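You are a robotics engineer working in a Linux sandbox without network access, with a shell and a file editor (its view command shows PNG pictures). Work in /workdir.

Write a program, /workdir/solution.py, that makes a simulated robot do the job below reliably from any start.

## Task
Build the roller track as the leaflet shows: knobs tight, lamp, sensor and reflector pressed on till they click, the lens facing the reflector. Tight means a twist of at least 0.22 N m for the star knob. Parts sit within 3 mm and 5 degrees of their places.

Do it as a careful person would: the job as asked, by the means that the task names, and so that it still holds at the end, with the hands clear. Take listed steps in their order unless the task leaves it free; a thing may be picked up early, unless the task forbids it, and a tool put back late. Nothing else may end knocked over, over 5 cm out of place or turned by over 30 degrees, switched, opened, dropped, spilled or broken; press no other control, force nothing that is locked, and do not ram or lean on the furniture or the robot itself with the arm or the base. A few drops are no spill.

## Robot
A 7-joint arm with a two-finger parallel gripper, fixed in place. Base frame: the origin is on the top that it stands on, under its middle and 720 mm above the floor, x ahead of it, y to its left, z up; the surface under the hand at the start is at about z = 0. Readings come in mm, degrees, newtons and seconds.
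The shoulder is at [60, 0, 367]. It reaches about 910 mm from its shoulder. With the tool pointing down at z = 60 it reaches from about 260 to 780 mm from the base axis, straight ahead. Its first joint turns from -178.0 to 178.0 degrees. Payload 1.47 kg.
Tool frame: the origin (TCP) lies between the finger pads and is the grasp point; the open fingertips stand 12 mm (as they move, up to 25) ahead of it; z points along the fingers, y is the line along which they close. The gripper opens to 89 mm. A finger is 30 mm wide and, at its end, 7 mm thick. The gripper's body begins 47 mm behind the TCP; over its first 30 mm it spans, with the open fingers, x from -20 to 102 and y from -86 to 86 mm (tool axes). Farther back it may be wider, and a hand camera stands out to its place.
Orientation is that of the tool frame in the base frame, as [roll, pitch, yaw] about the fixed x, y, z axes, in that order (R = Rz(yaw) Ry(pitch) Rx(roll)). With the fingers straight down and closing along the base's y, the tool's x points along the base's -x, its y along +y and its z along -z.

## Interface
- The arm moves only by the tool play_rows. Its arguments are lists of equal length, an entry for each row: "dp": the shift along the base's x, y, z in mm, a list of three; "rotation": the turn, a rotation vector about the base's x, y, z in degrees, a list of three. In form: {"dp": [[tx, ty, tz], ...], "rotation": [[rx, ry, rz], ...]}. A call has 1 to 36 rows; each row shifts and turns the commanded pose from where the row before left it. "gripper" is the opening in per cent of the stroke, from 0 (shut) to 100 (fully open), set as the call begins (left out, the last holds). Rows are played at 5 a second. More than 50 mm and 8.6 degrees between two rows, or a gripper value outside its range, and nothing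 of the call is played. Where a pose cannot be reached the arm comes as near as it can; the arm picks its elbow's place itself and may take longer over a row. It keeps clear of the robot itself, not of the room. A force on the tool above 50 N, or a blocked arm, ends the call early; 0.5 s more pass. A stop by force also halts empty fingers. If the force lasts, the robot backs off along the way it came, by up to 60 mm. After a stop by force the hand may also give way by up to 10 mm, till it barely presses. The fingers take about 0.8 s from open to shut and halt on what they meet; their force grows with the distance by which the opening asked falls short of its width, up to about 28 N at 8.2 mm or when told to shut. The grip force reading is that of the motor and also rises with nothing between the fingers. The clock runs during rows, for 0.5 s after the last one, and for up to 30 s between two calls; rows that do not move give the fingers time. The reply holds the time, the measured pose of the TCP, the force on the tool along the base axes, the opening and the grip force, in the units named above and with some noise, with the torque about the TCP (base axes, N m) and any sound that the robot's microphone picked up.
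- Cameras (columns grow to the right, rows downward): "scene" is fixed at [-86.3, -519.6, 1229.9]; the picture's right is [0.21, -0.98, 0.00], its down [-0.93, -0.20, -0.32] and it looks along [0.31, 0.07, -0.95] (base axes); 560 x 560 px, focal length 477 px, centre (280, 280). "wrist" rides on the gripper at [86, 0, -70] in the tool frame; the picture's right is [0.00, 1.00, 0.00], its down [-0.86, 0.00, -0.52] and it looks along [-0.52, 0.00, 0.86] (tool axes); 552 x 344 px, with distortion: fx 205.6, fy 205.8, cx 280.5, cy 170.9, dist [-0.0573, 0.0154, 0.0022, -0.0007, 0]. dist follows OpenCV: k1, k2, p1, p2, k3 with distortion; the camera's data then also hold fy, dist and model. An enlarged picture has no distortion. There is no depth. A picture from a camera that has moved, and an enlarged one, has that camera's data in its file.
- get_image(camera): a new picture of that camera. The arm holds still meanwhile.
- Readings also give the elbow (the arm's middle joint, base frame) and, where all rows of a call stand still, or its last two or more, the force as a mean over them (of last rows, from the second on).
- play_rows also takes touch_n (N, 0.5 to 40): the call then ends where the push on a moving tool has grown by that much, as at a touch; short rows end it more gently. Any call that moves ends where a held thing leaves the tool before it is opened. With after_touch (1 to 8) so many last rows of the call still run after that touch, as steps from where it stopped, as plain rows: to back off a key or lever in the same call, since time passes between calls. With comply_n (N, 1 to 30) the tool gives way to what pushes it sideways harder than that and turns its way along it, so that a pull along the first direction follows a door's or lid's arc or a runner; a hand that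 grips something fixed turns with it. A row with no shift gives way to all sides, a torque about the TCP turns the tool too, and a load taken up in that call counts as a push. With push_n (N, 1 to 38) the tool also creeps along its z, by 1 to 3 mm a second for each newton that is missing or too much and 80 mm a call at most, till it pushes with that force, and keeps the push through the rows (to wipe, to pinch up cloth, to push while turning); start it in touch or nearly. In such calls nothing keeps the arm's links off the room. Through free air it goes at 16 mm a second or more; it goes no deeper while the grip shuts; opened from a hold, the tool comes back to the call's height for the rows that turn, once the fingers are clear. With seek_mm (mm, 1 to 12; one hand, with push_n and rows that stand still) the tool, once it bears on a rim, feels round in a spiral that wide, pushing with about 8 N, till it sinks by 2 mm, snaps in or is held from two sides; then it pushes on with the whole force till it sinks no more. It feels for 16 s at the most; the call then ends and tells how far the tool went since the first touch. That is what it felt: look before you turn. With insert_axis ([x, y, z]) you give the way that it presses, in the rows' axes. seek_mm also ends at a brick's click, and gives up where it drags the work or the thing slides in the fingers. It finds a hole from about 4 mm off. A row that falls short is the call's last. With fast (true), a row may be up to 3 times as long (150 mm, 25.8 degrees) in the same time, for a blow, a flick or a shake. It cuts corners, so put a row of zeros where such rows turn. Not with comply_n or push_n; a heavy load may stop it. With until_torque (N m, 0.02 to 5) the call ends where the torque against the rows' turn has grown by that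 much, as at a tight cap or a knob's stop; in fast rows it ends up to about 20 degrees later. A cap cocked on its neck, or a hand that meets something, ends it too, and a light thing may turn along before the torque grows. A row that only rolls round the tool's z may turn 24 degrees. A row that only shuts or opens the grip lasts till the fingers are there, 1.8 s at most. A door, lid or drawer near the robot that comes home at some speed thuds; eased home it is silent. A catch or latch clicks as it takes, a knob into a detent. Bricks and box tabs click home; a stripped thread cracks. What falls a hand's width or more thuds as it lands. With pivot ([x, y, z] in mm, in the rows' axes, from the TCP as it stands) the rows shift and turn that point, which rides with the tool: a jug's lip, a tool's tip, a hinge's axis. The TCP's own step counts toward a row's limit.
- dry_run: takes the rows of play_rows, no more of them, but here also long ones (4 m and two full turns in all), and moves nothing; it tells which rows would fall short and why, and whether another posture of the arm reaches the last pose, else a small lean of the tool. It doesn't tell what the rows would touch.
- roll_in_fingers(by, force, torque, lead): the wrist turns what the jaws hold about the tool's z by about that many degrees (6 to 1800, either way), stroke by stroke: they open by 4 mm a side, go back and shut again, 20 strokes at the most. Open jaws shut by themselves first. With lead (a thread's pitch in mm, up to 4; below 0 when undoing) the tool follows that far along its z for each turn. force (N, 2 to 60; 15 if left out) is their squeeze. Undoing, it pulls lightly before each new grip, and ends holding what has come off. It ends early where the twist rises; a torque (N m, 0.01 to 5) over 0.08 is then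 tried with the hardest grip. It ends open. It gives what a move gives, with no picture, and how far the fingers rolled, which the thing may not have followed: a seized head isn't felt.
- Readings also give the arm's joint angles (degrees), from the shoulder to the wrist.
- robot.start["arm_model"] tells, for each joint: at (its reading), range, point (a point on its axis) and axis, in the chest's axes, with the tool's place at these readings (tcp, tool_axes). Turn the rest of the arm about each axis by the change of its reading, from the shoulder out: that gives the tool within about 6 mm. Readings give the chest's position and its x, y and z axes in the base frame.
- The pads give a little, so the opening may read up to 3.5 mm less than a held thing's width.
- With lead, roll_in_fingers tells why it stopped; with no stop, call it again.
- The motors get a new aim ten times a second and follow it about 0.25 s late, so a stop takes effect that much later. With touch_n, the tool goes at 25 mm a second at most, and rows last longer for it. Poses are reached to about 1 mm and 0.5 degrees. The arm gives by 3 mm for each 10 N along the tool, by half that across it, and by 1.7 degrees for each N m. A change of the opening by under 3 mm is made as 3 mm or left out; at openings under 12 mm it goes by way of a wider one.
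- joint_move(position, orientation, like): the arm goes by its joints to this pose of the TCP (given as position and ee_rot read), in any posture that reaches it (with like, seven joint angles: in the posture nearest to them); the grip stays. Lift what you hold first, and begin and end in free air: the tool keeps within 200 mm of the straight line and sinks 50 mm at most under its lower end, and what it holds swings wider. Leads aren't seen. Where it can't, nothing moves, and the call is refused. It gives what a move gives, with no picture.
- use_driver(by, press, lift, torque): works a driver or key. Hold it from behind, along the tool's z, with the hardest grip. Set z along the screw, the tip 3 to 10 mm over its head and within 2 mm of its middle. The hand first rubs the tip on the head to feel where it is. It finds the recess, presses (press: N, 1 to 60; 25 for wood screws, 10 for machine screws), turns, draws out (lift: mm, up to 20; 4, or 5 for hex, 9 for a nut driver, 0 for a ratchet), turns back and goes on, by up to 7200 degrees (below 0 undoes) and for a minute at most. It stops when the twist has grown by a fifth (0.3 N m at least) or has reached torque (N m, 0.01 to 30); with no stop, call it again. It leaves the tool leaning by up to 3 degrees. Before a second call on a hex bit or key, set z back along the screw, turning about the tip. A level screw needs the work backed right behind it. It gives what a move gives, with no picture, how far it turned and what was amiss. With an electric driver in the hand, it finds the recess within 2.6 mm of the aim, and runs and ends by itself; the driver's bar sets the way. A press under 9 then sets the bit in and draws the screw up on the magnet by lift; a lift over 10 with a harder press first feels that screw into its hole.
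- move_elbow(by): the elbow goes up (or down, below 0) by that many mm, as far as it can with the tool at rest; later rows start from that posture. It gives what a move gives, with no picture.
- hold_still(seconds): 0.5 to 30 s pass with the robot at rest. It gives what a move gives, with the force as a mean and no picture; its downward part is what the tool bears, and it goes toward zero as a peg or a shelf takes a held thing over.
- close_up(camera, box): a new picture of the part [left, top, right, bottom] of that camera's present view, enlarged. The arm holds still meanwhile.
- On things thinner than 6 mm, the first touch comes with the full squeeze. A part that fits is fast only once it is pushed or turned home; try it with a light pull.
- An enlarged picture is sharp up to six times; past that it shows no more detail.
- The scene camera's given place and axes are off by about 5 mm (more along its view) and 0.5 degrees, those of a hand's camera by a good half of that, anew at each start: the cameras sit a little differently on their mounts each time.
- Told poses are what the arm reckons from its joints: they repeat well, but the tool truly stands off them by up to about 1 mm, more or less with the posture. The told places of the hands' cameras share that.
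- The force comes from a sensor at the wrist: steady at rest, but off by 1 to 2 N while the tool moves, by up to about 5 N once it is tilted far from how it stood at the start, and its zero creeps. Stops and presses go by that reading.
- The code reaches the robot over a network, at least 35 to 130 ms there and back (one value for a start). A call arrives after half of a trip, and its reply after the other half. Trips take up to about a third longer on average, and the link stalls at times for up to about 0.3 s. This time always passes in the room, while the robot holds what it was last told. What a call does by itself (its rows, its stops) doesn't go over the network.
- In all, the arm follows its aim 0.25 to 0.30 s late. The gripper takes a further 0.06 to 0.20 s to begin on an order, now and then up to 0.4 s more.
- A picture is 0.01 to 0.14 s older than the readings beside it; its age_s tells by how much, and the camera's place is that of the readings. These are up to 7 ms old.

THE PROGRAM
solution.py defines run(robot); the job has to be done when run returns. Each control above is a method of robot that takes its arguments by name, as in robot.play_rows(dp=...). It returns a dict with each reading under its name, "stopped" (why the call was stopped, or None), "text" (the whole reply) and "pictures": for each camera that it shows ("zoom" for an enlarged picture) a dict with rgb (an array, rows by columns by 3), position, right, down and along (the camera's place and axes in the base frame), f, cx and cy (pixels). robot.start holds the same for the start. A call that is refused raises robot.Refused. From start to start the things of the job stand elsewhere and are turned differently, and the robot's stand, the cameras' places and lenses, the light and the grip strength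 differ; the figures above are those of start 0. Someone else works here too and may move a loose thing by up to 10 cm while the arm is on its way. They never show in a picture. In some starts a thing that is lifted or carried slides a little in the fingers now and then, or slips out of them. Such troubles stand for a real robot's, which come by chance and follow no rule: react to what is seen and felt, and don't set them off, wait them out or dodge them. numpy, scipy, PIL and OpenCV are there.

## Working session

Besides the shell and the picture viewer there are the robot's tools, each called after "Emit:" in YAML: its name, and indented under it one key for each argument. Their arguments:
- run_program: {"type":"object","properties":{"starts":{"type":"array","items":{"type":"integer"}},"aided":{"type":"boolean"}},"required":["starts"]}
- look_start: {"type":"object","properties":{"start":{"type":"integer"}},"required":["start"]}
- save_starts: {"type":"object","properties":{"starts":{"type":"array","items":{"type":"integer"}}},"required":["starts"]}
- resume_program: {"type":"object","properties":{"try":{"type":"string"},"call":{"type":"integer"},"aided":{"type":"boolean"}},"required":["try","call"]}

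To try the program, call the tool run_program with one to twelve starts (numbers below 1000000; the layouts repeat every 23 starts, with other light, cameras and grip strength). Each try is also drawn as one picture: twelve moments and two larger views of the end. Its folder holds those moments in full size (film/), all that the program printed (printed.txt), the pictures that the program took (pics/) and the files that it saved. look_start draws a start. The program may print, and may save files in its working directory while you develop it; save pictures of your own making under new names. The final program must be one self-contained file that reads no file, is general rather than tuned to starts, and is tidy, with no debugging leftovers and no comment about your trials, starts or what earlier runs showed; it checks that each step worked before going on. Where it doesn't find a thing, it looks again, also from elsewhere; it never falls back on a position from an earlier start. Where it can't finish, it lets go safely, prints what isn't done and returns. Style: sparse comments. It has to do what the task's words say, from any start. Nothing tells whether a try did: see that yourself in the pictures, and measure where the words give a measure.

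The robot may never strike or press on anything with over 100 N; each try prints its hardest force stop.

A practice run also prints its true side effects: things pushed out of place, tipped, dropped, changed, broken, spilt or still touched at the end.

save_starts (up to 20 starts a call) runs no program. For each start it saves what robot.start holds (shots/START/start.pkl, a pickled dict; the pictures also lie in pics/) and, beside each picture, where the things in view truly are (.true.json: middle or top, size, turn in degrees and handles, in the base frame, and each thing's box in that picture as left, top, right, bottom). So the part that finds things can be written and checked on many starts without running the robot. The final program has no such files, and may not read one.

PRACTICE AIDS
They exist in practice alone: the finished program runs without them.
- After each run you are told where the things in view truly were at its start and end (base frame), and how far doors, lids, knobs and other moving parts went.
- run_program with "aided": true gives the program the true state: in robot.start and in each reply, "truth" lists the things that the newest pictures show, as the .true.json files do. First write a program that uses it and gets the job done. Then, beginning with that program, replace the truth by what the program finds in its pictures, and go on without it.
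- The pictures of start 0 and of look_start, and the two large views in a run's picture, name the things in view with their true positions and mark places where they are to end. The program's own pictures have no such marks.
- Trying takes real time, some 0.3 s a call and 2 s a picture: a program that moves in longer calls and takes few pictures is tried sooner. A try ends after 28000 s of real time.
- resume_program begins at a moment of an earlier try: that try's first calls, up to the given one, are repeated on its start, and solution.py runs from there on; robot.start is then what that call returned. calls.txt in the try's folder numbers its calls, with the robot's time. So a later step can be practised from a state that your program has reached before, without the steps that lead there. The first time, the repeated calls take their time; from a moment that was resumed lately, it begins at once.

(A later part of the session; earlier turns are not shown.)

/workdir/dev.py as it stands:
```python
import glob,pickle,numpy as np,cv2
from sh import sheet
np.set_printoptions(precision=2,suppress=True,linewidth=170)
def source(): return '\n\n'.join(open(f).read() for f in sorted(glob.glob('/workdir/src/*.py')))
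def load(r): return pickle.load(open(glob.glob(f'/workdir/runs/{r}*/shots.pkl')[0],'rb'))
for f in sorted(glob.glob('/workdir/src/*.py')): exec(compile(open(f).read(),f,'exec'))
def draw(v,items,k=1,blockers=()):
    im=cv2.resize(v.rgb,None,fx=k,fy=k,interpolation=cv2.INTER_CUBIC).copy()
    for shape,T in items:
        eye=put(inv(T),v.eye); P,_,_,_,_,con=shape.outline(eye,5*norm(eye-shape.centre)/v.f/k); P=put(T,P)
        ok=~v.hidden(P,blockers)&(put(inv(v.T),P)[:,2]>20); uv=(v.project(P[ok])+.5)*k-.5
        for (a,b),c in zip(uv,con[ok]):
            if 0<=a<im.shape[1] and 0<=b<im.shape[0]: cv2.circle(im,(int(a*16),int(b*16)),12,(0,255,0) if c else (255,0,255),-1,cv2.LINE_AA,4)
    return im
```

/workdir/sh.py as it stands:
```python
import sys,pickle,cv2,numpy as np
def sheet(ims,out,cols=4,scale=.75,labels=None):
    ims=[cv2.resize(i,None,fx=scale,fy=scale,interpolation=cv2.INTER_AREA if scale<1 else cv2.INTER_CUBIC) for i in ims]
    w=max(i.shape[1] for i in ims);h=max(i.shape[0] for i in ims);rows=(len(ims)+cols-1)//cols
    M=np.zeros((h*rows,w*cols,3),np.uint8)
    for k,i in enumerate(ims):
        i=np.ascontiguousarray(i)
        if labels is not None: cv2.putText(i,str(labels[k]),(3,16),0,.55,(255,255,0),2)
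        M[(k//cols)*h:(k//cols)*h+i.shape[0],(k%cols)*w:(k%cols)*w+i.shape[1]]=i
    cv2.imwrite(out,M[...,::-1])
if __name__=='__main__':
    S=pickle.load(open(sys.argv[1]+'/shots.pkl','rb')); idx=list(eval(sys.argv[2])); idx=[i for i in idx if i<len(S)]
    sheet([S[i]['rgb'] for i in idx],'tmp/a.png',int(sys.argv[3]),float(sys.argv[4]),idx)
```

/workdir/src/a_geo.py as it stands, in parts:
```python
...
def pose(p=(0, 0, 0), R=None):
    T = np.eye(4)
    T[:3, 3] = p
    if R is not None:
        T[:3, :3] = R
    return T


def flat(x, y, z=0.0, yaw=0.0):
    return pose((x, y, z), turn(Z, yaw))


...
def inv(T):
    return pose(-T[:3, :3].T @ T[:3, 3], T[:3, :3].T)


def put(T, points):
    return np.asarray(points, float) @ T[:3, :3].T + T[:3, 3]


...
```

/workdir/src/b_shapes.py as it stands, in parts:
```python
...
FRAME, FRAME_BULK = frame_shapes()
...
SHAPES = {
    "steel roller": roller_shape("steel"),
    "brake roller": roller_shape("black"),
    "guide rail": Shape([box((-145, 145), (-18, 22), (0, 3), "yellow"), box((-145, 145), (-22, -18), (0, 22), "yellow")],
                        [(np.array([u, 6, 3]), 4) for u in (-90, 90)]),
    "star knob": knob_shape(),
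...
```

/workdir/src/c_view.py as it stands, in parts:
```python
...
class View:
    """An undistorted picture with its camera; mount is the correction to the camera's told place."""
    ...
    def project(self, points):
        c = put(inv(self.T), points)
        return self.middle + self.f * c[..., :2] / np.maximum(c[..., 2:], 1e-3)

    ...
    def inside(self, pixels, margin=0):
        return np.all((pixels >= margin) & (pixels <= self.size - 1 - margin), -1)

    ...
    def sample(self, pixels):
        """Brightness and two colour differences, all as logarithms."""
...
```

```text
    . 17.3 play_ [-207.3, -31.3, 0.0] {} p[21.0, -447.3, 379.7] r[-179.9, 0.2, 175.4] F[-0.2, 0.3, 0.1] T[-0.04, -0.03, -0.01] w88.8/0.1 q[-35, -10, -56, 114, -9, 72, 97]  
    . 18.3 hold_  {'seconds': 0.5} p[21.3, -447.4, 379.8] r[-179.9, 0.1, 175.4] F[-0.05, 0.21, 0.11] T[-0.03, 0.0, -0.01] w88.8/0.1 q[-35, -10, -56, 114, -9, 72, 97]  
    . 24.1 play_ [-23.1, 1.8, 0.2] {} p[-1.8, -446.2, 380.1] r[-180.0, 0.1, -8.0] F[0.0, -0.1, -0.5] T[0.03, 0.01, -0.01] w88.8/0.0 q[-6, -36, -73, 112, -34, 82, -62]  
    . 25.1 hold_  {'seconds': 0.5} p[-1.7, -446.2, 380.0] r[-180.0, 0.1, -8.1] F[-0.13, -0.04, -0.34] T[0.0, -0.02, 0.0] w88.8/0.0 q[-6, -36, -73, 112, -34, 82, -62]  
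    . 27.5 play_ [231.1, 29.3, 0.0] {} p[229.7, -416.3, 380.0] r[179.6, 0.0, 21.9] F[-0.1, 0.5, -0.4] T[-0.07, 0.01, -0.01] w88.8/0.0 q[19, -29, -72, 113, -29, 78, -67]  
    . 28.5 hold_  {'seconds': 0.5} p[229.7, -416.6, 380.2] r[179.6, -0.1, 21.9] F[-0.22, -0.15, -0.07] T[0.03, -0.05, 0.0] w88.8/0.1 q[19, -29, -72, 113, -29, 78, -67]  
    . 30.9 play_ [185.5, 140.3, -0.2] {} p[415.1, -276.4, 379.8] r[-179.9, 0.2, 52.1] F[-0.4, 0.0, 0.3] T[0.01, -0.07, 0.0] w88.8/0.1 q[44, -22, -72, 113, -22, 75, -72]  
    . 31.9 hold_  {'seconds': 0.5} p[415.0, -276.6, 379.9] r[-179.9, 0.1, 52.0] F[-0.45, -0.12, 0.27] T[0.0, -0.07, -0.01] w88.8/0.0 q[44, -22, -72, 113, -22, 75, -72]  
    . 34.2 play_ [90.8, 214.8, 0.1] {} p[505.9, -61.2, 379.7] r[-179.8, 0.0, 82.3] F[-0.3, -0.2, 0.1] T[0.03, -0.04, 0.0] w88.8/0.1 q[66, -15, -67, 114, -14, 73, -78]  
    . 35.3 hold_  {'seconds': 0.5} p[505.8, -61.7, 379.8] r[-179.9, -0.1, 82.3] F[-0.36, -0.12, 0.03] T[0.03, -0.08, -0.01] w88.8/0.1 q[66, -15, -67, 114, -14, 73, -78]  
    . 37.6 play_ [-28.8, 231.1, 0.2] {} p[477.5, 169.7, 379.6] r[179.9, 0.1, 112.1] F[-0.1, 0.1, 0.2] T[-0.01, -0.02, -0.01] w88.8/0.2 q[80, -9, -54, 114, -8, 72, -84]  
    . 38.7 hold_  {'seconds': 0.5} p[477.8, 169.3, 379.9] r[179.9, 0.0, 112.1] F[-0.21, 0.14, 0.06] T[0.02, -0.04, -0.01] w88.8/0.1 q[80, -9, -54, 114, -8, 72, -84]

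start 8: the program ran to its end; ended at 40 s after 41 calls; force stops 0; side effects: none; picture: runs/007_start8/film.png
truly, at the start (base frame, mm): steel roller middle [245.0, 95.0, 21.0], turned -90.0 degrees; steel roller middle [570.0, 132.0, 15.0], turned -42.0 degrees; steel roller middle [245.0, -29.0, 21.0], turned -90.0 degrees; steel roller middle [401.0, 95.0, 21.0], turned -90.0 degrees; steel roller middle [401.0, 33.0, 21.0], turned -90.0 degrees; brake roller middle [401.0, -29.0, 21.0], turned -90.0 degrees; guide rail middle [439.0, -311.0, 11.0], turned 86.0 degrees; guide rail middle [507.0, -633.0, 11.0], turned -114.0 degrees; end stop middle [283.0, -637.0, 23.0], turned 29.0 degrees; star knob middle [190.0, -773.0, 18.0], turned 175.0 degrees; star knob middle [116.0, -472.0, 18.0], turned -134.0 degrees; star knob middle [109.0, -573.0, 18.0], turned 106.0 degrees; star knob middle [264.0, -356.0, 18.0], turned -5.0 degrees; light sensor middle [196.0, -603.0, 25.0], turned 168.0 degrees; reflector middle [324.0, -421.0, 27.0], turned -7.0 degrees; signal lamp middle [356.0, -562.0, 26.0], turned 12.0 degrees
truly, at the end (base frame, mm): steel roller middle [245.0, 95.0, 21.0], turned -90.0 degrees; steel roller middle [570.0, 132.0, 15.0], turned -42.0 degrees; steel roller middle [245.0, -29.0, 21.0], turned -90.0 degrees; steel roller middle [401.0, 95.0, 21.0], turned -90.0 degrees; steel roller middle [401.0, 33.0, 21.0], turned -90.0 degrees; brake roller middle [401.0, -29.0, 21.0], turned -90.0 degrees; guide rail middle [439.0, -311.0, 11.0], turned 86.0 degrees; guide rail middle [507.0, -633.0, 11.0], turned -114.0 degrees; end stop middle [283.0, -637.0, 23.0], turned 29.0 degrees; star knob middle [190.0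, -773.0, 18.0], turned 175.0 degrees; star knob middle [116.0, -472.0, 18.0], turned -134.0 degrees; star knob middle [109.0, -573.0, 18.0], turned 106.0 degrees; star knob middle [264.0, -356.0, 18.0], turned -5.0 degrees; light sensor middle [196.0, -603.0, 25.0], turned 168.0 degrees; reflector middle [324.0, -421.0, 27.0], turned -7.0 degrees; signal lamp middle [356.0, -562.0, 26.0], turned 12.0 degrees
 r[179.8, -0.1, -130.1] F[-0.15, -0.07, 0.06] T[0.01, -0.01, 0.0] w88.9/0.0 q[-12, -6, -26, 114, -3, 72, 93]  
    . 14.4 play_ [-190.4, -134.1, -0.5] {} p[214.7, -423.0, 379.5] r[179.9, -0.3, -160.1] F[-0.1, -0.2, 0.1] T[0.02, -0.01, 0.0] w88.9/0.0 q[-27, -7, -40, 114, -5, 72, 94]  
    . 15.5 hold_  {'seconds': 0.5} p[215.1, -422.6, 379.4] r[179.9, -0.3, -160.0] F[-0.12, -0.13, 0.02] T[0.03, -0.02, 0.0] w88.9/0.0 q[-27, -7, -40, 114, -5, 72, 94]  
    . 17.9 play_ [-208.8, -24.2, 0.6] {} p[6.0, -446.4, 379.9] r[-179.5, 0.1, 173.4] F[-0.1, -0.3, -0.1] T[0.05, -0.01, 0.0] w88.9/0.0 q[-38, -11, -55, 115, -9, 71, 97]  
    . 19.0 hold_  {'seconds': 0.5} p[6.5, -446.6, 380.1] r[-179.5, 0.0, 173.4] F[-0.08, -0.25, -0.02] T[0.04, -0.02, -0.01] w88.9/0.2 q[-38, -11, -55, 115, -9, 71, 97]  
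    . 24.8 play_ [-23.6, 3.2, -0.1] {} p[-17.7, -444.4, 380.3] r[179.8, -0.1, -9.9] F[-0.2, -0.3, 0.0] T[0.04, -0.03, 0.0] w88.9/0.1 q[-9, -36, -73, 112, -34, 81, -62]  
    . 25.9 hold_  {'seconds': 0.5} p[-17.7, -444.3, 380.2] r[179.8, 0.0, -10.0] F[-0.27, -0.28, 0.14] T[0.04, -0.04, 0.01] w88.9/0.1 q[-9, -36, -73, 112, -34, 81, -62]  
    . 28.2 play_ [232.6, 21.8, -0.2] {} p[215.0, -421.3, 379.8] r[-180.0, 0.5, 20.2] F[-0.2, -0.3, -0.2] T[0.04, -0.04, 0.0] w88.9/0.1 q[17, -29, -73, 113, -29, 78, -67]  
    . 29.3 hold_  {'seconds': 0.5} p[215.0, -421.3, 379.7] r[180.0, 0.3, 20.1] F[-0.36, -0.35, -0.19] T[0.05, -0.05, 0.0] w88.9/0.1 q[17, -29, -73, 113, -29, 78, -67]  
    . 31.7 play_ [190.4, 132.9, 0.3] {} p[405.6, -288.7, 380.4] r[179.8, 0.0, 50.3] F[-0.4, -0.3, 0.3] T[0.05, -0.06, -0.01] w88.9/0.1 q[42, -23, -72, 113, -23, 75, -72]  
    . 32.8 hold_  {'seconds': 0.5} p[405.7, -288.7, 380.5] r[179.8, 0.0, 50.3] F[-0.45, -0.23, 0.06] T[0.04, -0.07, -0.01] w88.9/0.1 q[42, -23, -72, 113, -23, 75, -72]  
    . 35.2 play_ [97.7, 211.6, -0.5] {} p[503.5, -77.3, 379.6] r[-179.9, 0.2, 80.2] F[-0.5, -0.3, -0.3] T[0.04, -0.06, -0.01] w88.9/0.1 q[63, -15, -66, 114, -14, 73, -78]  
    . 36.3 hold_  {'seconds': 0.5} p[503.4, -77.4, 379.8] r[-179.9, 0.1, 80.2] F[-0.52, -0.34, -0.19] T[0.05, -0.08, 0.0] w88.9/0.1 q[63, -15, -66, 114, -14, 73, -78]  
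    . 38.7 play_ [-20.9, 232.3, 0.2] {} p[482.7, 155.4, 379.9] r[180.0, -0.3, 110.0] F[-0.5, 0.0, -0.3] T[0.01, -0.09, 0.0] w88.9/0.1 q[78, -9, -54, 114, -8, 72, -84]  
    . 39.8 hold_  {'seconds': 0.5} p[483.0, 154.7, 379.8] r[-180.0, -0.4, 109.9] F[-0.23, -0.19, -0.16] T[0.03, -0.03, -0.01] w88.9/0.0 q[78, -9, -54, 114, -8, 72, -84]

start 9: the program ran to its end; ended at 40 s after 41 calls; force stops 0; side effects: none; picture: runs/007_start9/film.png
truly, at the start (base frame, mm): steel roller middle [245.0, 95.0, 21.0], turned -90.0 degrees; steel roller middle [133.0, -216.0, 15.0], turned 20.0 degrees; steel roller middle [230.0, -63.0, 21.0], turned -50.0 degrees; steel roller middle [431.0, 171.0, 15.0], turned 72.0 degrees; steel roller middle [401.0, 33.0, 21.0], turned -90.0 degrees; brake roller middle [418.0, -76.0, 15.0], turned -90.0 degrees; guide rail middle [447.0, -271.0, 11.0], turned -94.0 degrees; guide rail middle [534.0, -645.0, 11.0], turned 139.0 degrees; end stop middle [271.0, -656.0, 23.0], turned -155.0 degrees; star knob middle [294.0, -760.0, 18.0], turned 113.0 degrees; star knob middle [105.0, -452.0, 18.0], turned 145.0 degrees; star knob middle [274.0, -414.0, 18.0], turned -32.0 degrees; star knob middle [63.0, -697.0, 18.0], turned 129.0 degrees; light sensor middle [177.0, -610.0, 25.0], turned -29.0 degrees; reflector middle [164.0, -560.0, 27.0], turned 173.0 degrees; signal lamp middle [359.0, -749.0, 26.0], turned 132.0 degrees
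truly, at the end (base frame, mm): steel roller middle [245.0, 95.0, 21.0], turned -90.0 degrees; steel roller middle [133.0, -216.0, 15.0], turned 20.0 degrees; steel roller middle [230.0, -63.0, 21.0], turned -50.0 degrees; steel roller middle [431.0, 171.0, 15.0], turned 72.0 degrees; steel roller middle [401.0, 33.0, 21.0], turned -90.0 degrees; brake roller middle [418.0, -76.0, 15.0], turned -90.0 degrees; guide rail middle [447.0, -271.0, 11.0], turned -94.0 degrees; guide rail middle [534.0, -645.0, 11.0], turned 139.0 degrees; end stop middle [271.0, -656.0, 23.0], turned -155.0 degrees; star knob middle [294.0, -760.0, 18.0], turned 113.0 degrees; star knob middle [105.0, -452.0, 18.0], turned 145.0 degrees; star knob middle [274.0, -414.0, 18.0], turned -32.0 degrees; star knob middle [63.0, -697.0, 18.0], turned 129.0 degrees; light sensor middle [177.0, -610.0, 25.0], turned -29.0 degrees; reflector middle [164.0, -560.0, 27.0], turned 173.0 degrees; signal lamp middle [359.0, -749.0, 26.0], turned 132.0 degrees
conds': 0.5} p[431.3, -252.7, 379.5] r[-179.9, -0.3, -124.4] F[0.12, -0.03, 0.1] T[0.01, 0.03, 0.01] w88.8/0.1 q[-8, -6, -25, 114, -3, 71, 93]  
    . 14.5 play_ [-175.3, -152.5, 0.5] {} p[256.2, -405.4, 380.3] r[179.8, 0.2, -154.0] F[0.7, 0.6, -0.4] T[-0.08, 0.09, 0.0] w88.8/0.0 q[-23, -7, -39, 114, -4, 72, 93]  
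    . 15.6 hold_  {'seconds': 0.5} p[256.6, -405.2, 380.3] r[179.9, 0.2, -153.9] F[0.19, 0.24, 0.03] T[-0.04, 0.03, 0.0] w88.8/0.1 q[-23, -7, -39, 114, -4, 72, 93]  
    . 18.0 play_ [-205.8, -44.8, -0.3] {} p[51.3, -450.2, 380.0] r[-179.9, -0.1, 178.8] F[0.8, 0.2, 0.1] T[-0.03, 0.09, 0.0] w88.8/0.0 q[-33, -10, -55, 114, -8, 72, 97]  
    . 19.0 hold_  {'seconds': 0.5} p[50.9, -450.3, 380.0] r[-179.9, -0.2, 178.8] F[-0.02, 0.15, 0.29] T[-0.04, 0.01, 0.0] w88.8/0.2 q[-33, -10, -55, 114, -9, 72, 97]  
    . 24.8 play_ [-23.7, 1.4, 0.0] {} p[27.2, -448.6, 379.7] r[180.0, 0.1, -4.3] F[-0.1, 0.1, 0.5] T[-0.01, -0.01, 0.0] w88.8/0.0 q[-3, -35, -73, 112, -34, 81, -63]  
    . 25.9 hold_  {'seconds': 0.5} p[27.0, -448.5, 379.6] r[-179.9, 0.1, -4.4] F[-0.07, 0.08, 0.42] T[-0.01, 0.01, 0.01] w88.8/0.1 q[-3, -35, -73, 112, -34, 81, -63]  
    . 28.2 play_ [229.0, 43.3, 0.4] {} p[255.9, -405.2, 379.8] r[179.9, 0.1, 25.7] F[-0.8, 0.1, 0.0] T[-0.01, -0.11, 0.01] w88.8/0.1 q[23, -29, -73, 113, -29, 78, -67]  
    . 29.3 hold_  {'seconds': 0.5} p[256.0, -405.3, 380.0] r[179.9, 0.1, 25.7] F[-0.15, 0.2, 0.29] T[-0.04, -0.02, 0.01] w88.8/0.1 q[23, -29, -73, 113, -29, 78, -67]  
    . 31.8 play_ [176.3, 152.4, 0.0] {} p[433.0, -252.7, 380.2] r[179.8, 0.0, 56.1] F[0.2, 0.3, -0.1] T[-0.04, 0.04, 0.01] w88.8/0.1 q[48, -22, -71, 113, -22, 75, -73]  
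    . 32.8 hold_  {'seconds': 0.5} p[432.8, -252.7, 380.0] r[179.8, -0.1, 56.1] F[0.22, 0.18, 0.08] T[-0.03, 0.02, 0.0] w88.8/0.1 q[48, -22, -71, 113, -22, 75, -73]  
    . 35.2 play_ [76.0, 219.8, 0.0] {} p[508.1, -33.6, 380.0] r[-179.9, 0.0, 85.6] F[0.1, -0.1, 0.7] T[0.02, 0.02, 0.0] w88.8/0.0 q[68, -15, -66, 114, -14, 73, -78]  
    . 36.3 hold_  {'seconds': 0.5} p[508.9, -33.4, 380.1] r[-179.9, 0.1, 85.6] F[0.03, 0.16, 0.22] T[-0.03, 0.0, 0.0] w88.8/0.1 q[69, -15, -66, 114, -14, 73, -78]  
    . 38.6 play_ [-43.8, 229.3, -0.1] {} p[464.5, 196.1, 380.4] r[179.8, 0.0, 115.8] F[0.0, 0.2, 0.4] T[-0.04, 0.0, 0.0] w88.8/0.0 q[84, -10, -54, 114, -8, 72, -83]  
    . 39.7 hold_  {'seconds': 0.5} p[464.6, 196.0, 380.3] r[179.8, -0.1, 115.7] F[-0.03, 0.24, 0.51] T[-0.05, -0.01, -0.01] w88.8/0.1 q[84, -10, -54, 114, -8, 72, -83]

start 10: the program ran to its end; ended at 38 s after 41 calls; force stops 0; side effects: none; picture: runs/007_start10/film.png
truly, at the start (base frame, mm): steel roller middle [216.0, -188.0, 15.0], turned -147.0 degrees; steel roller middle [185.0, 91.0, 21.0], turned -45.0 degrees; steel roller middle [229.0, 47.0, 21.0], turned -45.0 degrees; steel roller middle [305.0, 358.0, 15.0], turned 72.0 degrees; steel roller middle [295.0, 201.0, 21.0], turned -45.0 degrees; brake roller middle [339.0, 157.0, 21.0], turned -45.0 degrees; guide rail middle [487.0, 49.0, 11.0], turned -51.0 degrees; guide rail middle [797.0, -197.0, 11.0], turned -40.0 degrees; end stop middle [552.0, -565.0, 23.0], turned 92.0 degrees; star knob middle [587.0, -489.0, 18.0], turned 146.0 degrees; star knob middle [336.0, -224.0, 18.0], turned -98.0 degrees; star knob middle [704.0, -497.0, 18.0], turned -113.0 degrees; star knob middle [707.0, -254.0, 18.0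], turned 160.0 degrees; light sensor middle [707.0, -355.0, 25.0], turned 173.0 degrees; reflector middle [486.0, -356.0, 27.0], turned 178.0 degrees; signal lamp middle [449.0, -126.0, 26.0], turned 0.0 degrees
truly, at the end (base frame, mm): steel roller middle [216.0, -188.0, 15.0], turned -147.0 degrees; steel roller middle [185.0, 91.0, 21.0], turned -45.0 degrees; steel roller middle [229.0, 47.0, 21.0], turned -45.0 degrees; steel roller middle [305.0, 358.0, 15.0], turned 72.0 degrees; steel roller middle [295.0, 201.0, 21.0], turned -45.0 degrees; brake roller middle [339.0, 157.0, 21.0], turned -45.0 degrees; guide rail middle [487.0, 49.0, 11.0], turned -51.0 degrees; guide rail middle [797.0, -197.0, 11.0], turned -40.0 degrees; end stop middle [552.0, -565.0, 23.0], turned 92.0 degrees; star knob middle [587.0, -489.0, 18.0], turned 146.0 degrees; star knob middle [336.0, -224.0, 18.0], turned -98.0 degrees; star knob middle [704.0, -497.0, 18.0], turned -113.0 degrees; star knob middle [707.0, -254.0, 18.0], turned 160.0 degrees; light sensor middle [707.0, -355.0, 25.0], turned 173.0 degrees; reflector middle [486.0, -356.0, 27.0], turned 178.0 degrees; signal lamp middle [449.0, -126.0, 26.0], turned 0.0 degrees
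r[-179.9, 0.2, -98.7] F[-0.08, -0.08, -0.17] T[-0.02, 0.01, 0.02] w88.8/0.0 q[17, -6, -24, 114, -2, 71, 92]  
    . 13.8 play_ [-91.6, -213.8, 0.2] {} p[412.3, -278.7, 379.7] r[-179.8, 0.1, -128.3] F[-0.2, -0.3, -0.4] T[0.06, -0.03, -0.01] w88.8/0.0 q[7, -8, -43, 114, -6, 71, 94]  
    . 14.8 hold_  {'seconds': 0.5} p[412.6, -278.7, 380.2] r[-179.7, 0.1, -128.3] F[-0.06, -0.16, -0.31] T[0.04, -0.03, -0.01] w88.8/0.1 q[7, -8, -43, 114, -6, 71, 94]  
    . 17.1 play_ [-164.6, -130.3, -0.2] {} p[248.2, -409.3, 380.0] r[179.6, -0.1, -155.3] F[-0.3, 0.2, -0.2] T[-0.02, -0.04, 0.0] w88.8/0.1 q[-8, -9, -54, 114, -8, 72, 96]  
    . 18.1 hold_  {'seconds': 0.5} p[248.5, -409.0, 379.9] r[179.6, -0.1, -155.3] F[-0.11, 0.08, -0.18] T[0.0, -0.04, 0.0] w88.8/0.1 q[-8, -9, -54, 114, -8, 72, 96]  
    . 23.8 play_ [-22.2, -9.3, 0.1] {} p[226.7, -419.2, 380.0] r[179.9, 0.2, 21.8] F[0.0, 0.2, -0.3] T[-0.03, 0.01, 0.01] w88.8/0.1 q[22, -34, -73, 112, -33, 80, -64]  
    . 24.9 hold_  {'seconds': 0.5} p[226.6, -419.1, 379.8] r[179.9, 0.2, 21.7] F[-0.09, 0.09, -0.26] T[-0.03, -0.01, 0.01] w88.8/0.1 q[22, -34, -73, 112, -33, 80, -64]  
    . 27.1 play_ [186.5, 140.0, 0.2] {} p[413.6, -278.8, 380.3] r[-179.7, 0.0, 51.6] F[-0.5, -0.1, -0.3] T[0.01, -0.08, 0.01] w88.8/0.1 q[49, -28, -73, 112, -27, 78, -68]  
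    . 28.2 hold_  {'seconds': 0.5} p[413.1, -279.0, 379.8] r[-179.7, -0.1, 51.6] F[-0.19, 0.0, -0.35] T[-0.02, -0.04, 0.02] w88.8/0.1 q[48, -28, -73, 113, -27, 78, -68]  
    . 30.5 play_ [92.1, 213.9, 0.2] {} p[504.8, -64.7, 379.9] r[179.9, 0.3, 82.1] F[-0.2, -0.1, 0.1] T[0.02, -0.03, 0.0] w88.8/0.0 q[72, -21, -70, 114, -21, 75, -73]  
    . 31.5 hold_  {'seconds': 0.5} p[505.3, -64.8, 379.9] r[179.9, 0.2, 82.0] F[-0.19, -0.07, -0.08] T[0.01, -0.03, -0.01] w88.8/0.1 q[72, -21, -71, 114, -21, 75, -73]  
    . 33.8 play_ [-27.3, 231.0, 0.1] {} p[477.9, 166.4, 380.3] r[-179.8, -0.2, 111.7] F[-0.1, 0.1, -0.5] T[-0.01, -0.01, 0.01] w88.8/0.1 q[91, -13, -64, 114, -12, 73, -80]  
    . 34.8 hold_  {'seconds': 0.5} p[477.7, 166.2, 380.4] r[-179.8, -0.3, 111.7] F[-0.23, 0.12, -0.23] T[-0.02, -0.03, 0.01] w88.8/0.0 q[91, -13, -64, 114, -12, 73, -80]  
    . 37.1 play_ [-138.9, 186.8, -0.4] {} p[338.3, 353.2, 380.1] r[179.7, -0.1, 141.9] F[-0.3, 0.1, -0.4] T[0.0, -0.05, 0.0] w88.8/0.1 q[105, -9, -50, 114, -7, 71, -84]  
    . 38.2 hold_  {'seconds': 0.5} p[338.5, 352.9, 380.0] r[179.7, -0.2, 141.8] F[-0.27, 0.0, -0.16] T[0.01, -0.03, 0.01] w88.8/0.0 q[104, -9, -50, 114, -7, 71, -84]

start 11: the program ran to its end; ended at 41 s after 41 calls; force stops 0; side effects: none; picture: runs/007_start11/film.png
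truly, at the start (base frame, mm): steel roller middle [245.0, 95.0, 21.0], turned -90.0 degrees; steel roller middle [245.0, 33.0, 21.0], turned -90.0 degrees; steel roller middle [278.0, -273.0, 15.0], turned -157.0 degrees; steel roller middle [401.0, 95.0, 21.0], turned -90.0 degrees; steel roller middle [401.0, 33.0, 21.0], turned -90.0 degrees; brake roller middle [343.0, -76.0, 18.0], turned 103.0 degrees; guide rail middle [427.0, -260.0, 11.0], turned -91.0 degrees; guide rail middle [451.0, -688.0, 11.0], turned 150.0 degrees; end stop middle [74.0, -348.0, 23.0], turned 165.0 degrees; star knob middle [151.0, -610.0, 18.0], turned 74.0 degrees; star knob middle [134.0, -520.0, 18.0], turned 164.0 degrees; star knob middle [268.0, -664.0, 18.0], turned -163.0 degrees; star knob middle [78.0, -474.0, 18.0], turned -179.0 degrees; light sensor middle [144.0, -357.0, 25.0], turned -179.0 degrees; reflector middle [97.0, -747.0, 27.0], turned -167.0 degrees; signal lamp middle [183.0, -721.0, 26.0], turned 125.0 degrees
truly, at the end (base frame, mm): steel roller middle [245.0, 95.0, 21.0], turned -90.0 degrees; steel roller middle [245.0, 33.0, 21.0], turned -90.0 degrees; steel roller middle [278.0, -273.0, 15.0], turned -157.0 degrees; steel roller middle [401.0, 95.0, 21.0], turned -90.0 degrees; steel roller middle [401.0, 33.0, 21.0], turned -90.0 degrees; brake roller middle [343.0, -76.0, 18.0], turned 103.0 degrees; guide rail middle [427.0, -260.0, 11.0], turned -91.0 degrees; guide rail middle [451.0, -688.0, 11.0], turned 150.0 degrees; end stop middle [74.0, -348.0, 23.0], turned 165.0 degrees; star knob middle [151.0, -610.0, 18.0], turned 74.0 degrees; star knob middle [134.0, -520.0, 18.0], turned 164.0 degrees; star knob middle [268.0, -664.0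, 18.0], turned -163.0 degrees; star knob middle [78.0, -474.0, 18.0], turned -179.0 degrees; light sensor middle [144.0, -357.0, 25.0], turned -179.0 degrees; reflector middle [97.0, -747.0, 27.0], turned -167.0 degrees; signal lamp middle [183.0, -721.0, 26.0], turned 125.0 degrees
 hold_  {'seconds': 0.5} p[402.4, -292.0, 379.6] r[-179.9, -0.3, -130.7] F[0.13, -0.07, -0.03] T[0.0, 0.02, 0.0] w88.8/0.0 q[-15, -6, -24, 114, -3, 71, 93]  
    . 14.7 play_ [-191.8, -132.2, 0.4] {} p[209.9, -424.4, 379.8] r[-179.8, 0.1, -160.6] F[0.1, -0.2, -0.1] T[0.03, 0.02, 0.0] w88.8/0.1 q[-25, -8, -43, 114, -5, 71, 94]  
    . 15.8 hold_  {'seconds': 0.5} p[210.4, -424.4, 379.9] r[-179.8, 0.0, -160.5] F[0.15, -0.04, -0.04] T[0.0, 0.02, 0.0] w88.8/0.1 q[-25, -8, -43, 114, -6, 71, 94]  
    . 18.3 play_ [-208.7, -21.9, 0.1] {} p[1.4, -445.8, 380.0] r[179.8, 0.4, 172.7] F[0.2, 0.0, 0.0] T[0.01, 0.03, 0.0] w88.8/0.0 q[-39, -10, -55, 114, -8, 72, 96]  
    . 19.4 hold_  {'seconds': 0.5} p[1.5, -445.8, 380.0] r[179.8, 0.3, 172.8] F[0.2, -0.1, 0.03] T[0.02, 0.02, 0.0] w88.8/0.1 q[-39, -10, -55, 114, -8, 72, 96]  
    . 25.2 play_ [-23.1, 3.2, -0.0] {} p[-21.6, -443.1, 380.5] r[-179.9, -0.4, -10.7] F[0.0, -0.1, 0.0] T[0.01, 0.0, 0.0] w88.8/0.2 q[-9, -37, -73, 112, -35, 82, -62]  
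    . 26.3 hold_  {'seconds': 0.5} p[-22.3, -442.9, 380.0] r[-179.9, -0.3, -10.9] F[0.05, -0.16, -0.06] T[0.03, 0.0, 0.0] w88.8/0.1 q[-9, -37, -73, 112, -35, 82, -62]  
    . 28.8 play_ [232.9, 18.7, 0.0] {} p[211.0, -424.3, 380.6] r[179.8, 0.1, 19.7] F[0.0, -0.2, 0.0] T[0.03, -0.01, 0.0] w88.8/0.0 q[17, -30, -73, 113, -29, 78, -66]  
    . 29.9 hold_  {'seconds': 0.5} p[210.9, -424.3, 380.5] r[179.7, 0.0, 19.7] F[0.08, -0.12, -0.07] T[0.01, 0.01, 0.0] w88.8/0.2 q[17, -30, -73, 113, -29, 78, -66]  
    . 32.4 play_ [191.6, 132.1, -0.5] {} p[402.4, -291.6, 379.7] r[-179.9, 0.2, 49.5] F[0.1, -0.2, 0.0] T[0.02, 0.02, 0.0] w88.8/0.0 q[42, -23, -72, 113, -23, 76, -72]  
    . 33.5 hold_  {'seconds': 0.5} p[402.2, -291.7, 379.7] r[-179.9, 0.2, 49.5] F[0.05, -0.18, -0.04] T[0.02, 0.0, 0.0] w88.8/0.0 q[42, -23, -72, 113, -23, 76, -72]  
    . 36.1 play_ [100.5, 209.8, 0.3] {} p[502.9, -81.4, 380.1] r[180.0, 0.1, 79.6] F[0.1, -0.2, 0.1] T[0.04, 0.0, 0.0] w88.8/0.1 q[64, -16, -68, 114, -16, 73, -77]  
    . 37.2 hold_  {'seconds': 0.5} p[502.9, -81.4, 379.9] r[180.0, 0.1, 79.6] F[0.11, -0.2, -0.04] T[0.03, 0.0, 0.0] w88.8/0.1 q[64, -16, -68, 114, -16, 73, -77]  
    . 39.7 play_ [-18.6, 231.7, 0.1] {} p[484.4, 149.7, 380.6] r[179.9, 0.0, 109.4] F[-0.1, 0.0, -0.2] T[0.01, -0.01, 0.0] w88.8/0.0 q[79, -10, -56, 114, -9, 72, -83]  
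    . 40.8 hold_  {'seconds': 0.5} p[484.4, 149.2, 380.6] r[179.9, -0.1, 109.3] F[0.04, -0.08, -0.19] T[0.0, 0.01, 0.0] w88.8/0.1 q[79, -10, -56, 114, -9, 72, -83]
```

```bash
cd /workdir && cat > src/z_dbg.py <<'EOF'
import pickle, time
SHOTS = []
LOG = None
def log(*a):
    global LOG
    if LOG is None: LOG = open('log.txt', 'w')
    print(*a, file=LOG, flush=True)
def record(picture, arm):
    p = dict(picture); p['tool'] = arm.T; p['width'] = round(arm.width); p['mount'] = arm.mount.copy(); p['table'] = arm.table.copy(); p['t'] = arm.state['t']
    log(f'    # picture {len(SHOTS)}')
    SHOTS.append(p)
def trace(arm, name, a):
    r = arm.state
    o = {k: (round(v, 1) if isinstance(v, float) else v) for k, v in a.items() if k not in ('dp', 'rotation', 'like', 'position', 'orientation')}
    d = np.round(np.sum(a['dp'], 0), 1).tolist() if 'dp' in a else ''
    extra = {k: v for k, v in r.items() if k not in ('stopped', 'text', 't', 'position', 'ee_rot', 'contact_force', 'torque', 'grip_width', 'gripper_force', 'joint angles', 'elbow', "joints allow a turn about the tool's z of", 'chest position', 'chest axes', 'truth', 'pictures', 'mean force')}
    log(f"    . {r['t']} {name[:5]} {d} {o} p{r['position']} r{r['ee_rot']} F{r.get('mean force', r['contact_force'])} T{r['torque']} w{r['grip_width']}/{r['gripper_force']} q{np.round(r['joint angles']).astype(int).tolist()} {r['stopped'] or ''} {extra or ''}".replace(', ', ' '))
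def dump():
    pickle.dump(SHOTS, open('shots.pkl', 'wb'))
EOF
python3 sh.py runs/007_start4 'range(20)' 4 0.7; python3 -c "
import pickle
s=pickle.load(open('shots/0/start.pkl','rb')); print(s['arm_model']['range'])"; du -sh runs/007_start4 runs; df -h /workdir | tail -1
```

```text
[[-175.0, 175.0], [-116.0, 118.0], [-175.0, 175.0], [-3.0, 181.0], [-175.0, 175.0], [-95.0, 178.0], [-175.0, 175.0]]
20M	runs/007_start4
333M	runs
/dev/vda        252G  1.8G   80G   3% /
```

View /workdir/tmp/a.png

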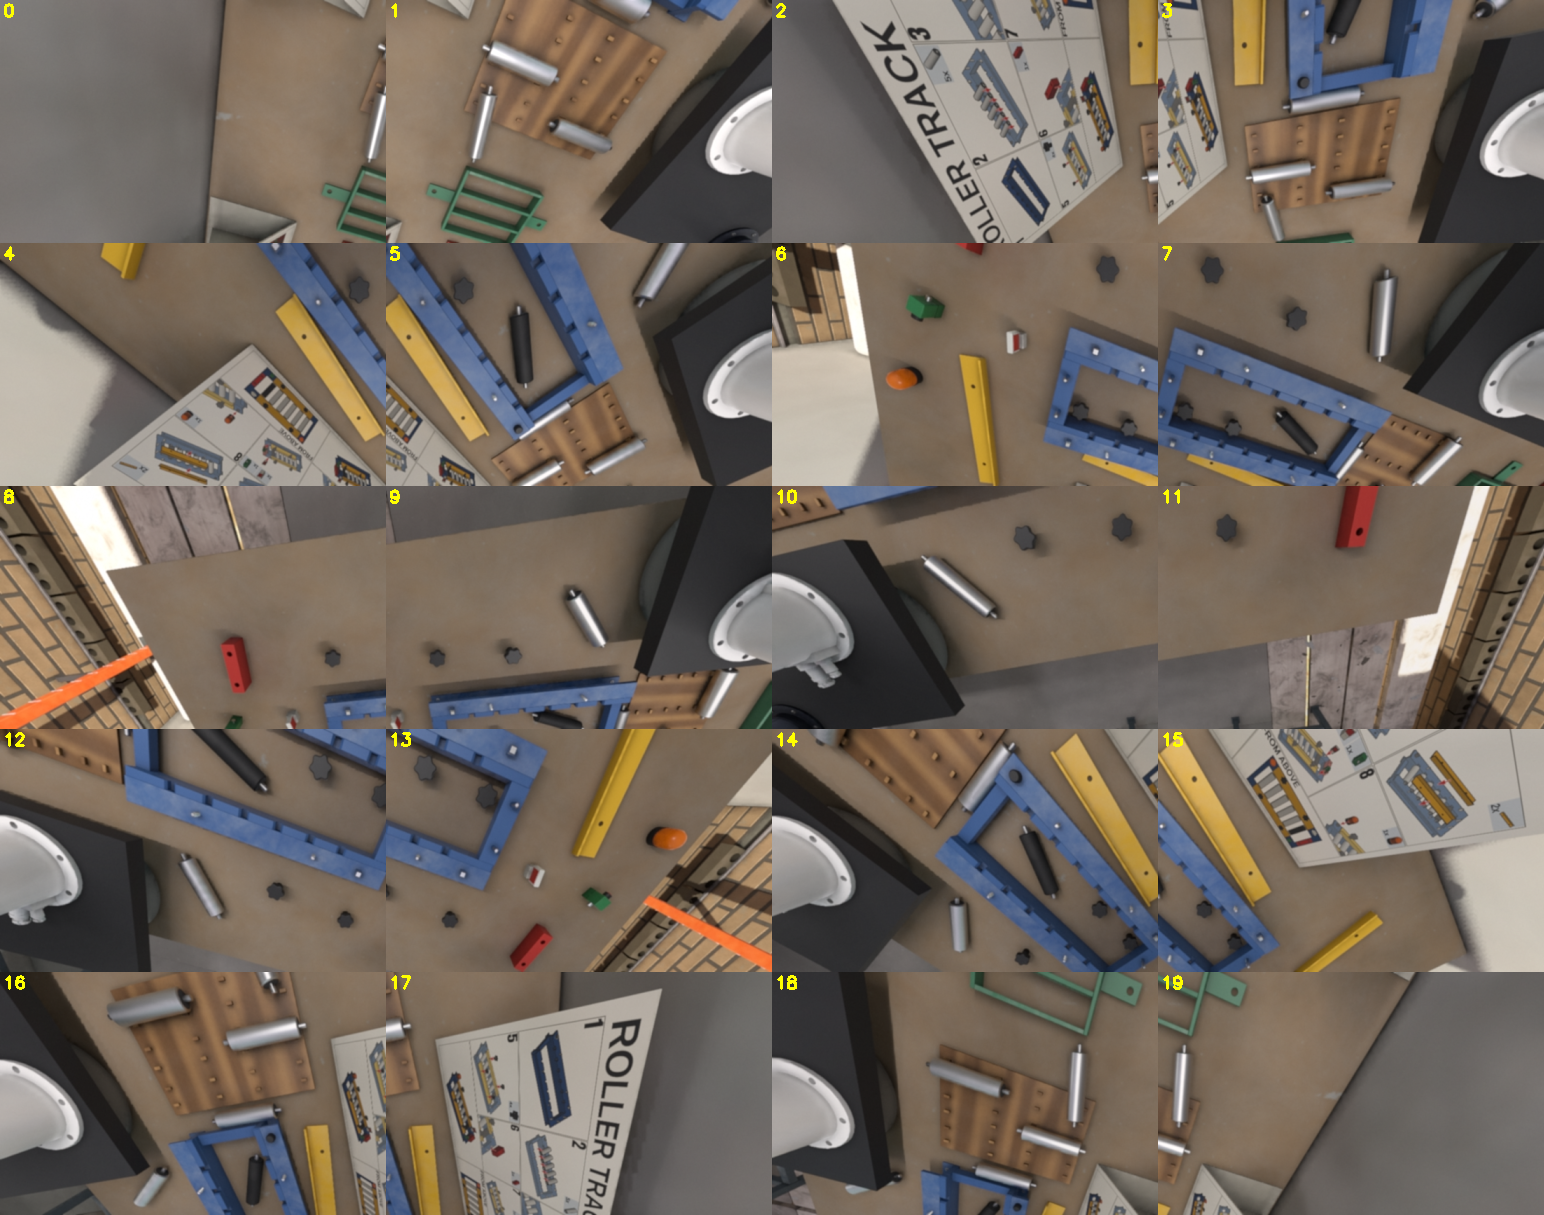

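```bash
cd /workdir && ls runs/007_start4 runs/007_start4/pics | head -20; ls shots/4/pics; python3 - <<'EOF'
import json,glob
for k in range(12):
    names=[]
    for f in glob.glob(f'/workdir/shots/{k}/pics/*.true.json'):
        d=json.load(open(f)); 
        if k==4: print(f, str(d)[:700])
        break
EOF
head -c 600 runs/007_start4/calls.txt
```

```text
runs/007_start4:
calls.txt
film
film.png
pics
printed.txt
shots.pkl
solution.py

runs/007_start4/pics:
000_scene.json
000_scene.png
000_wrist.json
000_wrist.png
005_zoom.json
005_zoom.png
006_zoom.json
006_zoom.png
009_zoom.json
009_zoom.png
000_scene.json
000_scene.png
000_scene.true.json
000_wrist.json
000_wrist.png
000_wrist.true.json
/workdir/shots/4/pics/000_wrist.true.json {'time_s': 0.0, 'things': [{'name': 'steel roller', 'centre': [245.0, 95.0, 21.0], 'size': [30.0, 134.0, 30.0], 'yaw': -90.0, 'tilt': 0, 'foot_top_z': [6.0, 36.0], 'box': [455, 133, 494, 186]}, {'name': 'steel roller', 'centre': [58.0, -196.0, 15.0], 'size': [30.0, 134.0, 30.0], 'yaw': -55.0, 'tilt': 0, 'foot_top_z': [0.0, 30.0], 'box': [344, 33, 384, 101]}, {'name': 'steel roller', 'centre': [324.0, -83.0, 15.0], 'size': [30.0, 134.0, 30.0], 'yaw': 90.0, 'tilt': 79, 'foot_top_z': [-3.0, 32.0], 'box': [382, 164, 401, 206]}, {'name': 'steel roller', 'centre': [420.0, 142.0, 20.0], 'size': [30.0, 134.0, 30.0], 'yaw': 4.0, 'tilt': 58, 'foot_top_z': [-7.0, 46.0], 'box': [435, 208, 483, 227]}, {'
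1 1.0 s play_rows
2 4.0 s joint_move
3 5.1 s hold_still
4 5.3 s close_up
5 5.4 s close_up
6 7.7 s play_rows
7 8.8 s hold_still
8 8.9 s close_up
9 9.0 s close_up
10 11.5 s play_rows
11 12.8 s hold_still
12 13.0 s close_up
13 13.1 s close_up
14 15.5 s play_rows
15 16.7 s hold_still
16 16.8 s close_up
17 16.9 s close_up
18 19.2 s play_rows
19 20.3 s hold_still
20 20.4 s close_up
21 20.8 s close_up
22 26.5 s play_rows
23 27.6 s hold_still
24 27.8 s close_up
25 27.9 s close_up
26 30.2 s play_rows
27 31.3 s hold_still
28 31.4 s close_up
29 31.6 s close_up
30 33.9 s play_rows
31 35.0 s hold_still
32 
```

```bash
cd /workdir && cat > truth.py <<'EOF'
import numpy as np
K=['steel roller']*5+['brake roller']+['guide rail']*2+['end stop']+['star knob']*4+['light sensor','reflector','signal lamp']
RAW={
0:"63 -297 15 29;195 -17 21 -90;195 -79 21 -90;428 110 15 74;351 -17 21 -90;351 -79 21 -90;356 -370 11 -90;422 -752 11 -142;171 -669 23 -72;233 -309 18 -79;-42 -552 18 148;66 -405 18 -145;76 -483 18 144;232 -375 25 -17;579 -490 27 94;244 -781 26 -93",
1:"245 95 21 -90;245 33 21 -90;245 -29 21 -90;552 85 15 -59;386 31 21 171;297 -320 15 15;422 -253 11 -94;466 -578 11 -18;398 -744 23 178;428 -454 18 48;260 -648 18 -145;236 -717 18 39;81 -757 18 -48;160 -450 25 -138;257 -446 27 55;151 -600 26 85",
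2:"272 -78 15 -87;245 33 21 -90;102 -248 15 179;472 168 15 70;401 33 21 -90;401 -29 21 -90;429 -247 11 -101;430 -579 11 93;278 -276 23 174;267 -786 18 -71;268 -391 18 137;320 -554 18 -137;76 -571 18 -134;566 -528 25 0;163 -557 27 2;204 -640 26 17",
3:"245 195 21 -90;245 133 21 -90;245 71 21 -90;562 176 15 97;401 133 21 -90;401 71 21 -90;434 -146 11 86;452 -465 11 -90;364 -418 23 -91;360 -535 18 27;306 -330 18 165;98 -275 18 -34;130 -444 18 -159;227 -522 25 68;134 -675 27 -22;550 -613 26 -151",
4:"245 95 21 -90;58 -196 15 -55;324 -83 15 90;420 142 20 4;401 33 21 -90;287 -222 15 -25;428 -272 11 -96;431 -637 11 -169;86 -664 23 82;106 -332 18 27;93 -475 18 107;312 -453 18 -113;314 -354 18 -129;231 -725 25 -108;232 -588 27 -170;360 -766 26 22",
5:"245 95 21 -90;245 33 21 -90;89 -263 15 131;401 95 21 -90;401 33 21 -90;401 -29 21 -90;420 -223 11 -84;500 -607 11 -97;68 -621 23 -170;424 -479 18 -6;240 -549 18 -53;134 -541 18 170;355 -726 18 155;63 -358 25 84;127 -597 27 -47;152 -482 26 -64",
6:"177 170 21 -45;221 126 21 -45;414 -28 15 10;365 412 15 -79;331 236 21 -45;375 192 21 -45;550 75 11 -42;863 -80 11 116;381 -305 23 92;358 -172 18 -160;514 -387 18 129;623 -448 18 -120;658 -340 18 -38;734 -149 25 -149;567 -158 27 53;736 -384 26 -143",
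7:"245 95 21 -90;245 33 21 -90;245 -29 21 -90;401 95 21 -90;401 33 21 -90;401 -29 21 -90;440 -229 11 -84;449 -622 11 -88;283 -388 23 52;90 -289 18 6;139 -720 18 147;215 -607 18 34;129 -445 18 37;121 -774 25 66;134 -579 27 -62;594 -513 26 135",
8:"245 95 21 -90;570 132 15 -42;245 -29 21 -90;401 95 21 -90;401 33 21 -90;401 -29 21 -90;439 -311 11 86;507 -633 11 -114;283 -637 23 29;190 -773 18 175;116 -472 18 -134;109 -573 18 106;264 -356 18 -5;196 -603 25 168;324 -421 27 -7;356 -562 26 12",
9:"245 95 21 -90;133 -216 15 20;230 -63 21 -50;431 171 15 72;401 33 21 -90;418 -76 15 -90;447 -271 11 -94;534 -645 11 139;271 -656 23 -155;294 -760 18 113;105 -452 18 145;274 -414 18 -32;63 -697 18 129;177 -610 25 -29;164 -560 27 173;359 -749 26 132",
10:"216 -188 15 -147;185 91 21 -45;229 47 21 -45;305 358 15 72;295 201 21 -45;339 157 21 -45;487 49 11 -51;797 -197 11 -40;552 -565 23 92;587 -489 18 146;336 -224 18 -98;704 -497 18 -113;707 -254 18 160;707 -355 25 173;486 -356 27 178;449 -126 26 0",
11:"245 95 21 -90;245 33 21 -90;278 -273 15 -157;401 95 21 -90;401 33 21 -90;343 -76 18 103;427 -260 11 -91;451 -688 11 150;74 -348 23 165;151 -610 18 74;134 -520 18 164;268 -664 18 -163;78 -474 18 -179;144 -357 25 -179;97 -747 27 -167;183 -721 26 125"}
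TRUTH={k:[(n,*map(float,s.split())) for n,s in zip(K,v.split(';'))] for k,v in RAW.items()}
def frame_of(k):
    k%=23
    if k==0: return (234,-339,-90)
    if k==3: return (284,-189,-90)
    if k in(6,10):
        t=np.array(TRUTH[k][4][1:3]); d=np.array([284-401,-289-33]); c=np.sqrt(.5)
        return (t[0]+c*(d[0]-d[1]),t[1]+c*(d[0]+d[1]),-45)
    return (284,-289,-90)
EOF
cat >> dev.py <<'EOF'
from truth import TRUTH, frame_of
def views_of(r):
    out=[]
    for p in load(r):
        v=View(p,p.get('mount'),p['tool'],p['width']); v.table=p.get('table',np.zeros(3)); out.append(v)
    return out
def true_pose(n,x,y,z,yaw):
    if 'roller' in n: return flat(x,y,z,yaw+90)
    if n=='light sensor': return flat(x,y,0,yaw)@pose((0,-2.5,0))
    return flat(x,y,0,yaw)
EOF
cat > t1.py <<'EOF'
from dev import *
import collections
for k in range(12):
    V=views_of(f'007_start{k}/'[:-1]+'') if False else None
    import pickle
    S=pickle.load(open(f'runs/007_start{k}/shots.pkl','rb')); V=[View(p,None,p['tool'],p['width']) for p in S]
    F=flat(*frame_of(k)[:2],0,frame_of(k)[2])
    items=[(FRAME,F)]+[(SHAPES[t[0]],true_pose(*t)) for t in TRUTH[k]]
    g=np.array([(u,v,0) for u in range(0,480,15) for v in range(-330,190,15)],float); P=put(F,g)
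    meds=[];allc=[]
    for v in V:
        px=v.project(P); ok=v.inside(px,3)&(put(inv(v.T),P)[:,2]>50)
        if ok.sum()>100:
            c=v.sample(px[ok][None])[0]; meds.append(np.median(c,0)); allc.append(c)
    meds=np.array(meds); tab=np.median(np.vstack(allc),0)
    print(k,'table',tab,'lum per view',np.round(meds[:,0]-tab[0],2).min(),np.round(meds[:,0]-tab[0],2).max(),'chroma sd',meds[:,1:].std(0))
EOF
python3 t1.py
```

```text
0 table [ 4.59  0.15 -0.17] lum per view -0.15 0.16 chroma sd [0.02 0.02]
1 table [ 4.79  0.11 -0.12] lum per view -0.14 0.18 chroma sd [0.01 0.02]
2 table [ 4.64  0.11 -0.11] lum per view -0.17 0.13 chroma sd [0.   0.01]
3 table [ 4.58  0.14 -0.14] lum per view -0.12 0.07 chroma sd [0.01 0.01]
4 table [ 4.72  0.13 -0.14] lum per view -0.14 0.05 chroma sd [0.01 0.01]
5 table [ 4.65  0.11 -0.12] lum per view -0.07 0.1 chroma sd [0.01 0.01]
6 table [ 4.77  0.11 -0.09] lum per view -0.21 0.1 chroma sd [0.01 0.02]
7 table [ 4.69  0.13 -0.14] lum per view -0.17 0.08 chroma sd [0.01 0.01]
8 table [ 4.67  0.13 -0.14] lum per view -0.08 0.05 chroma sd [0.01 0.01]
9 table [ 4.74  0.1  -0.11] lum per view -0.14 0.1 chroma sd [0.   0.01]
10 table [ 4.63  0.11 -0.13] lum per view -0.11 0.12 chroma sd [0.01 0.01]
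11 table [ 4.76  0.05 -0.09] lum per view -0.14 0.14 chroma sd [0.01 0.02]
```

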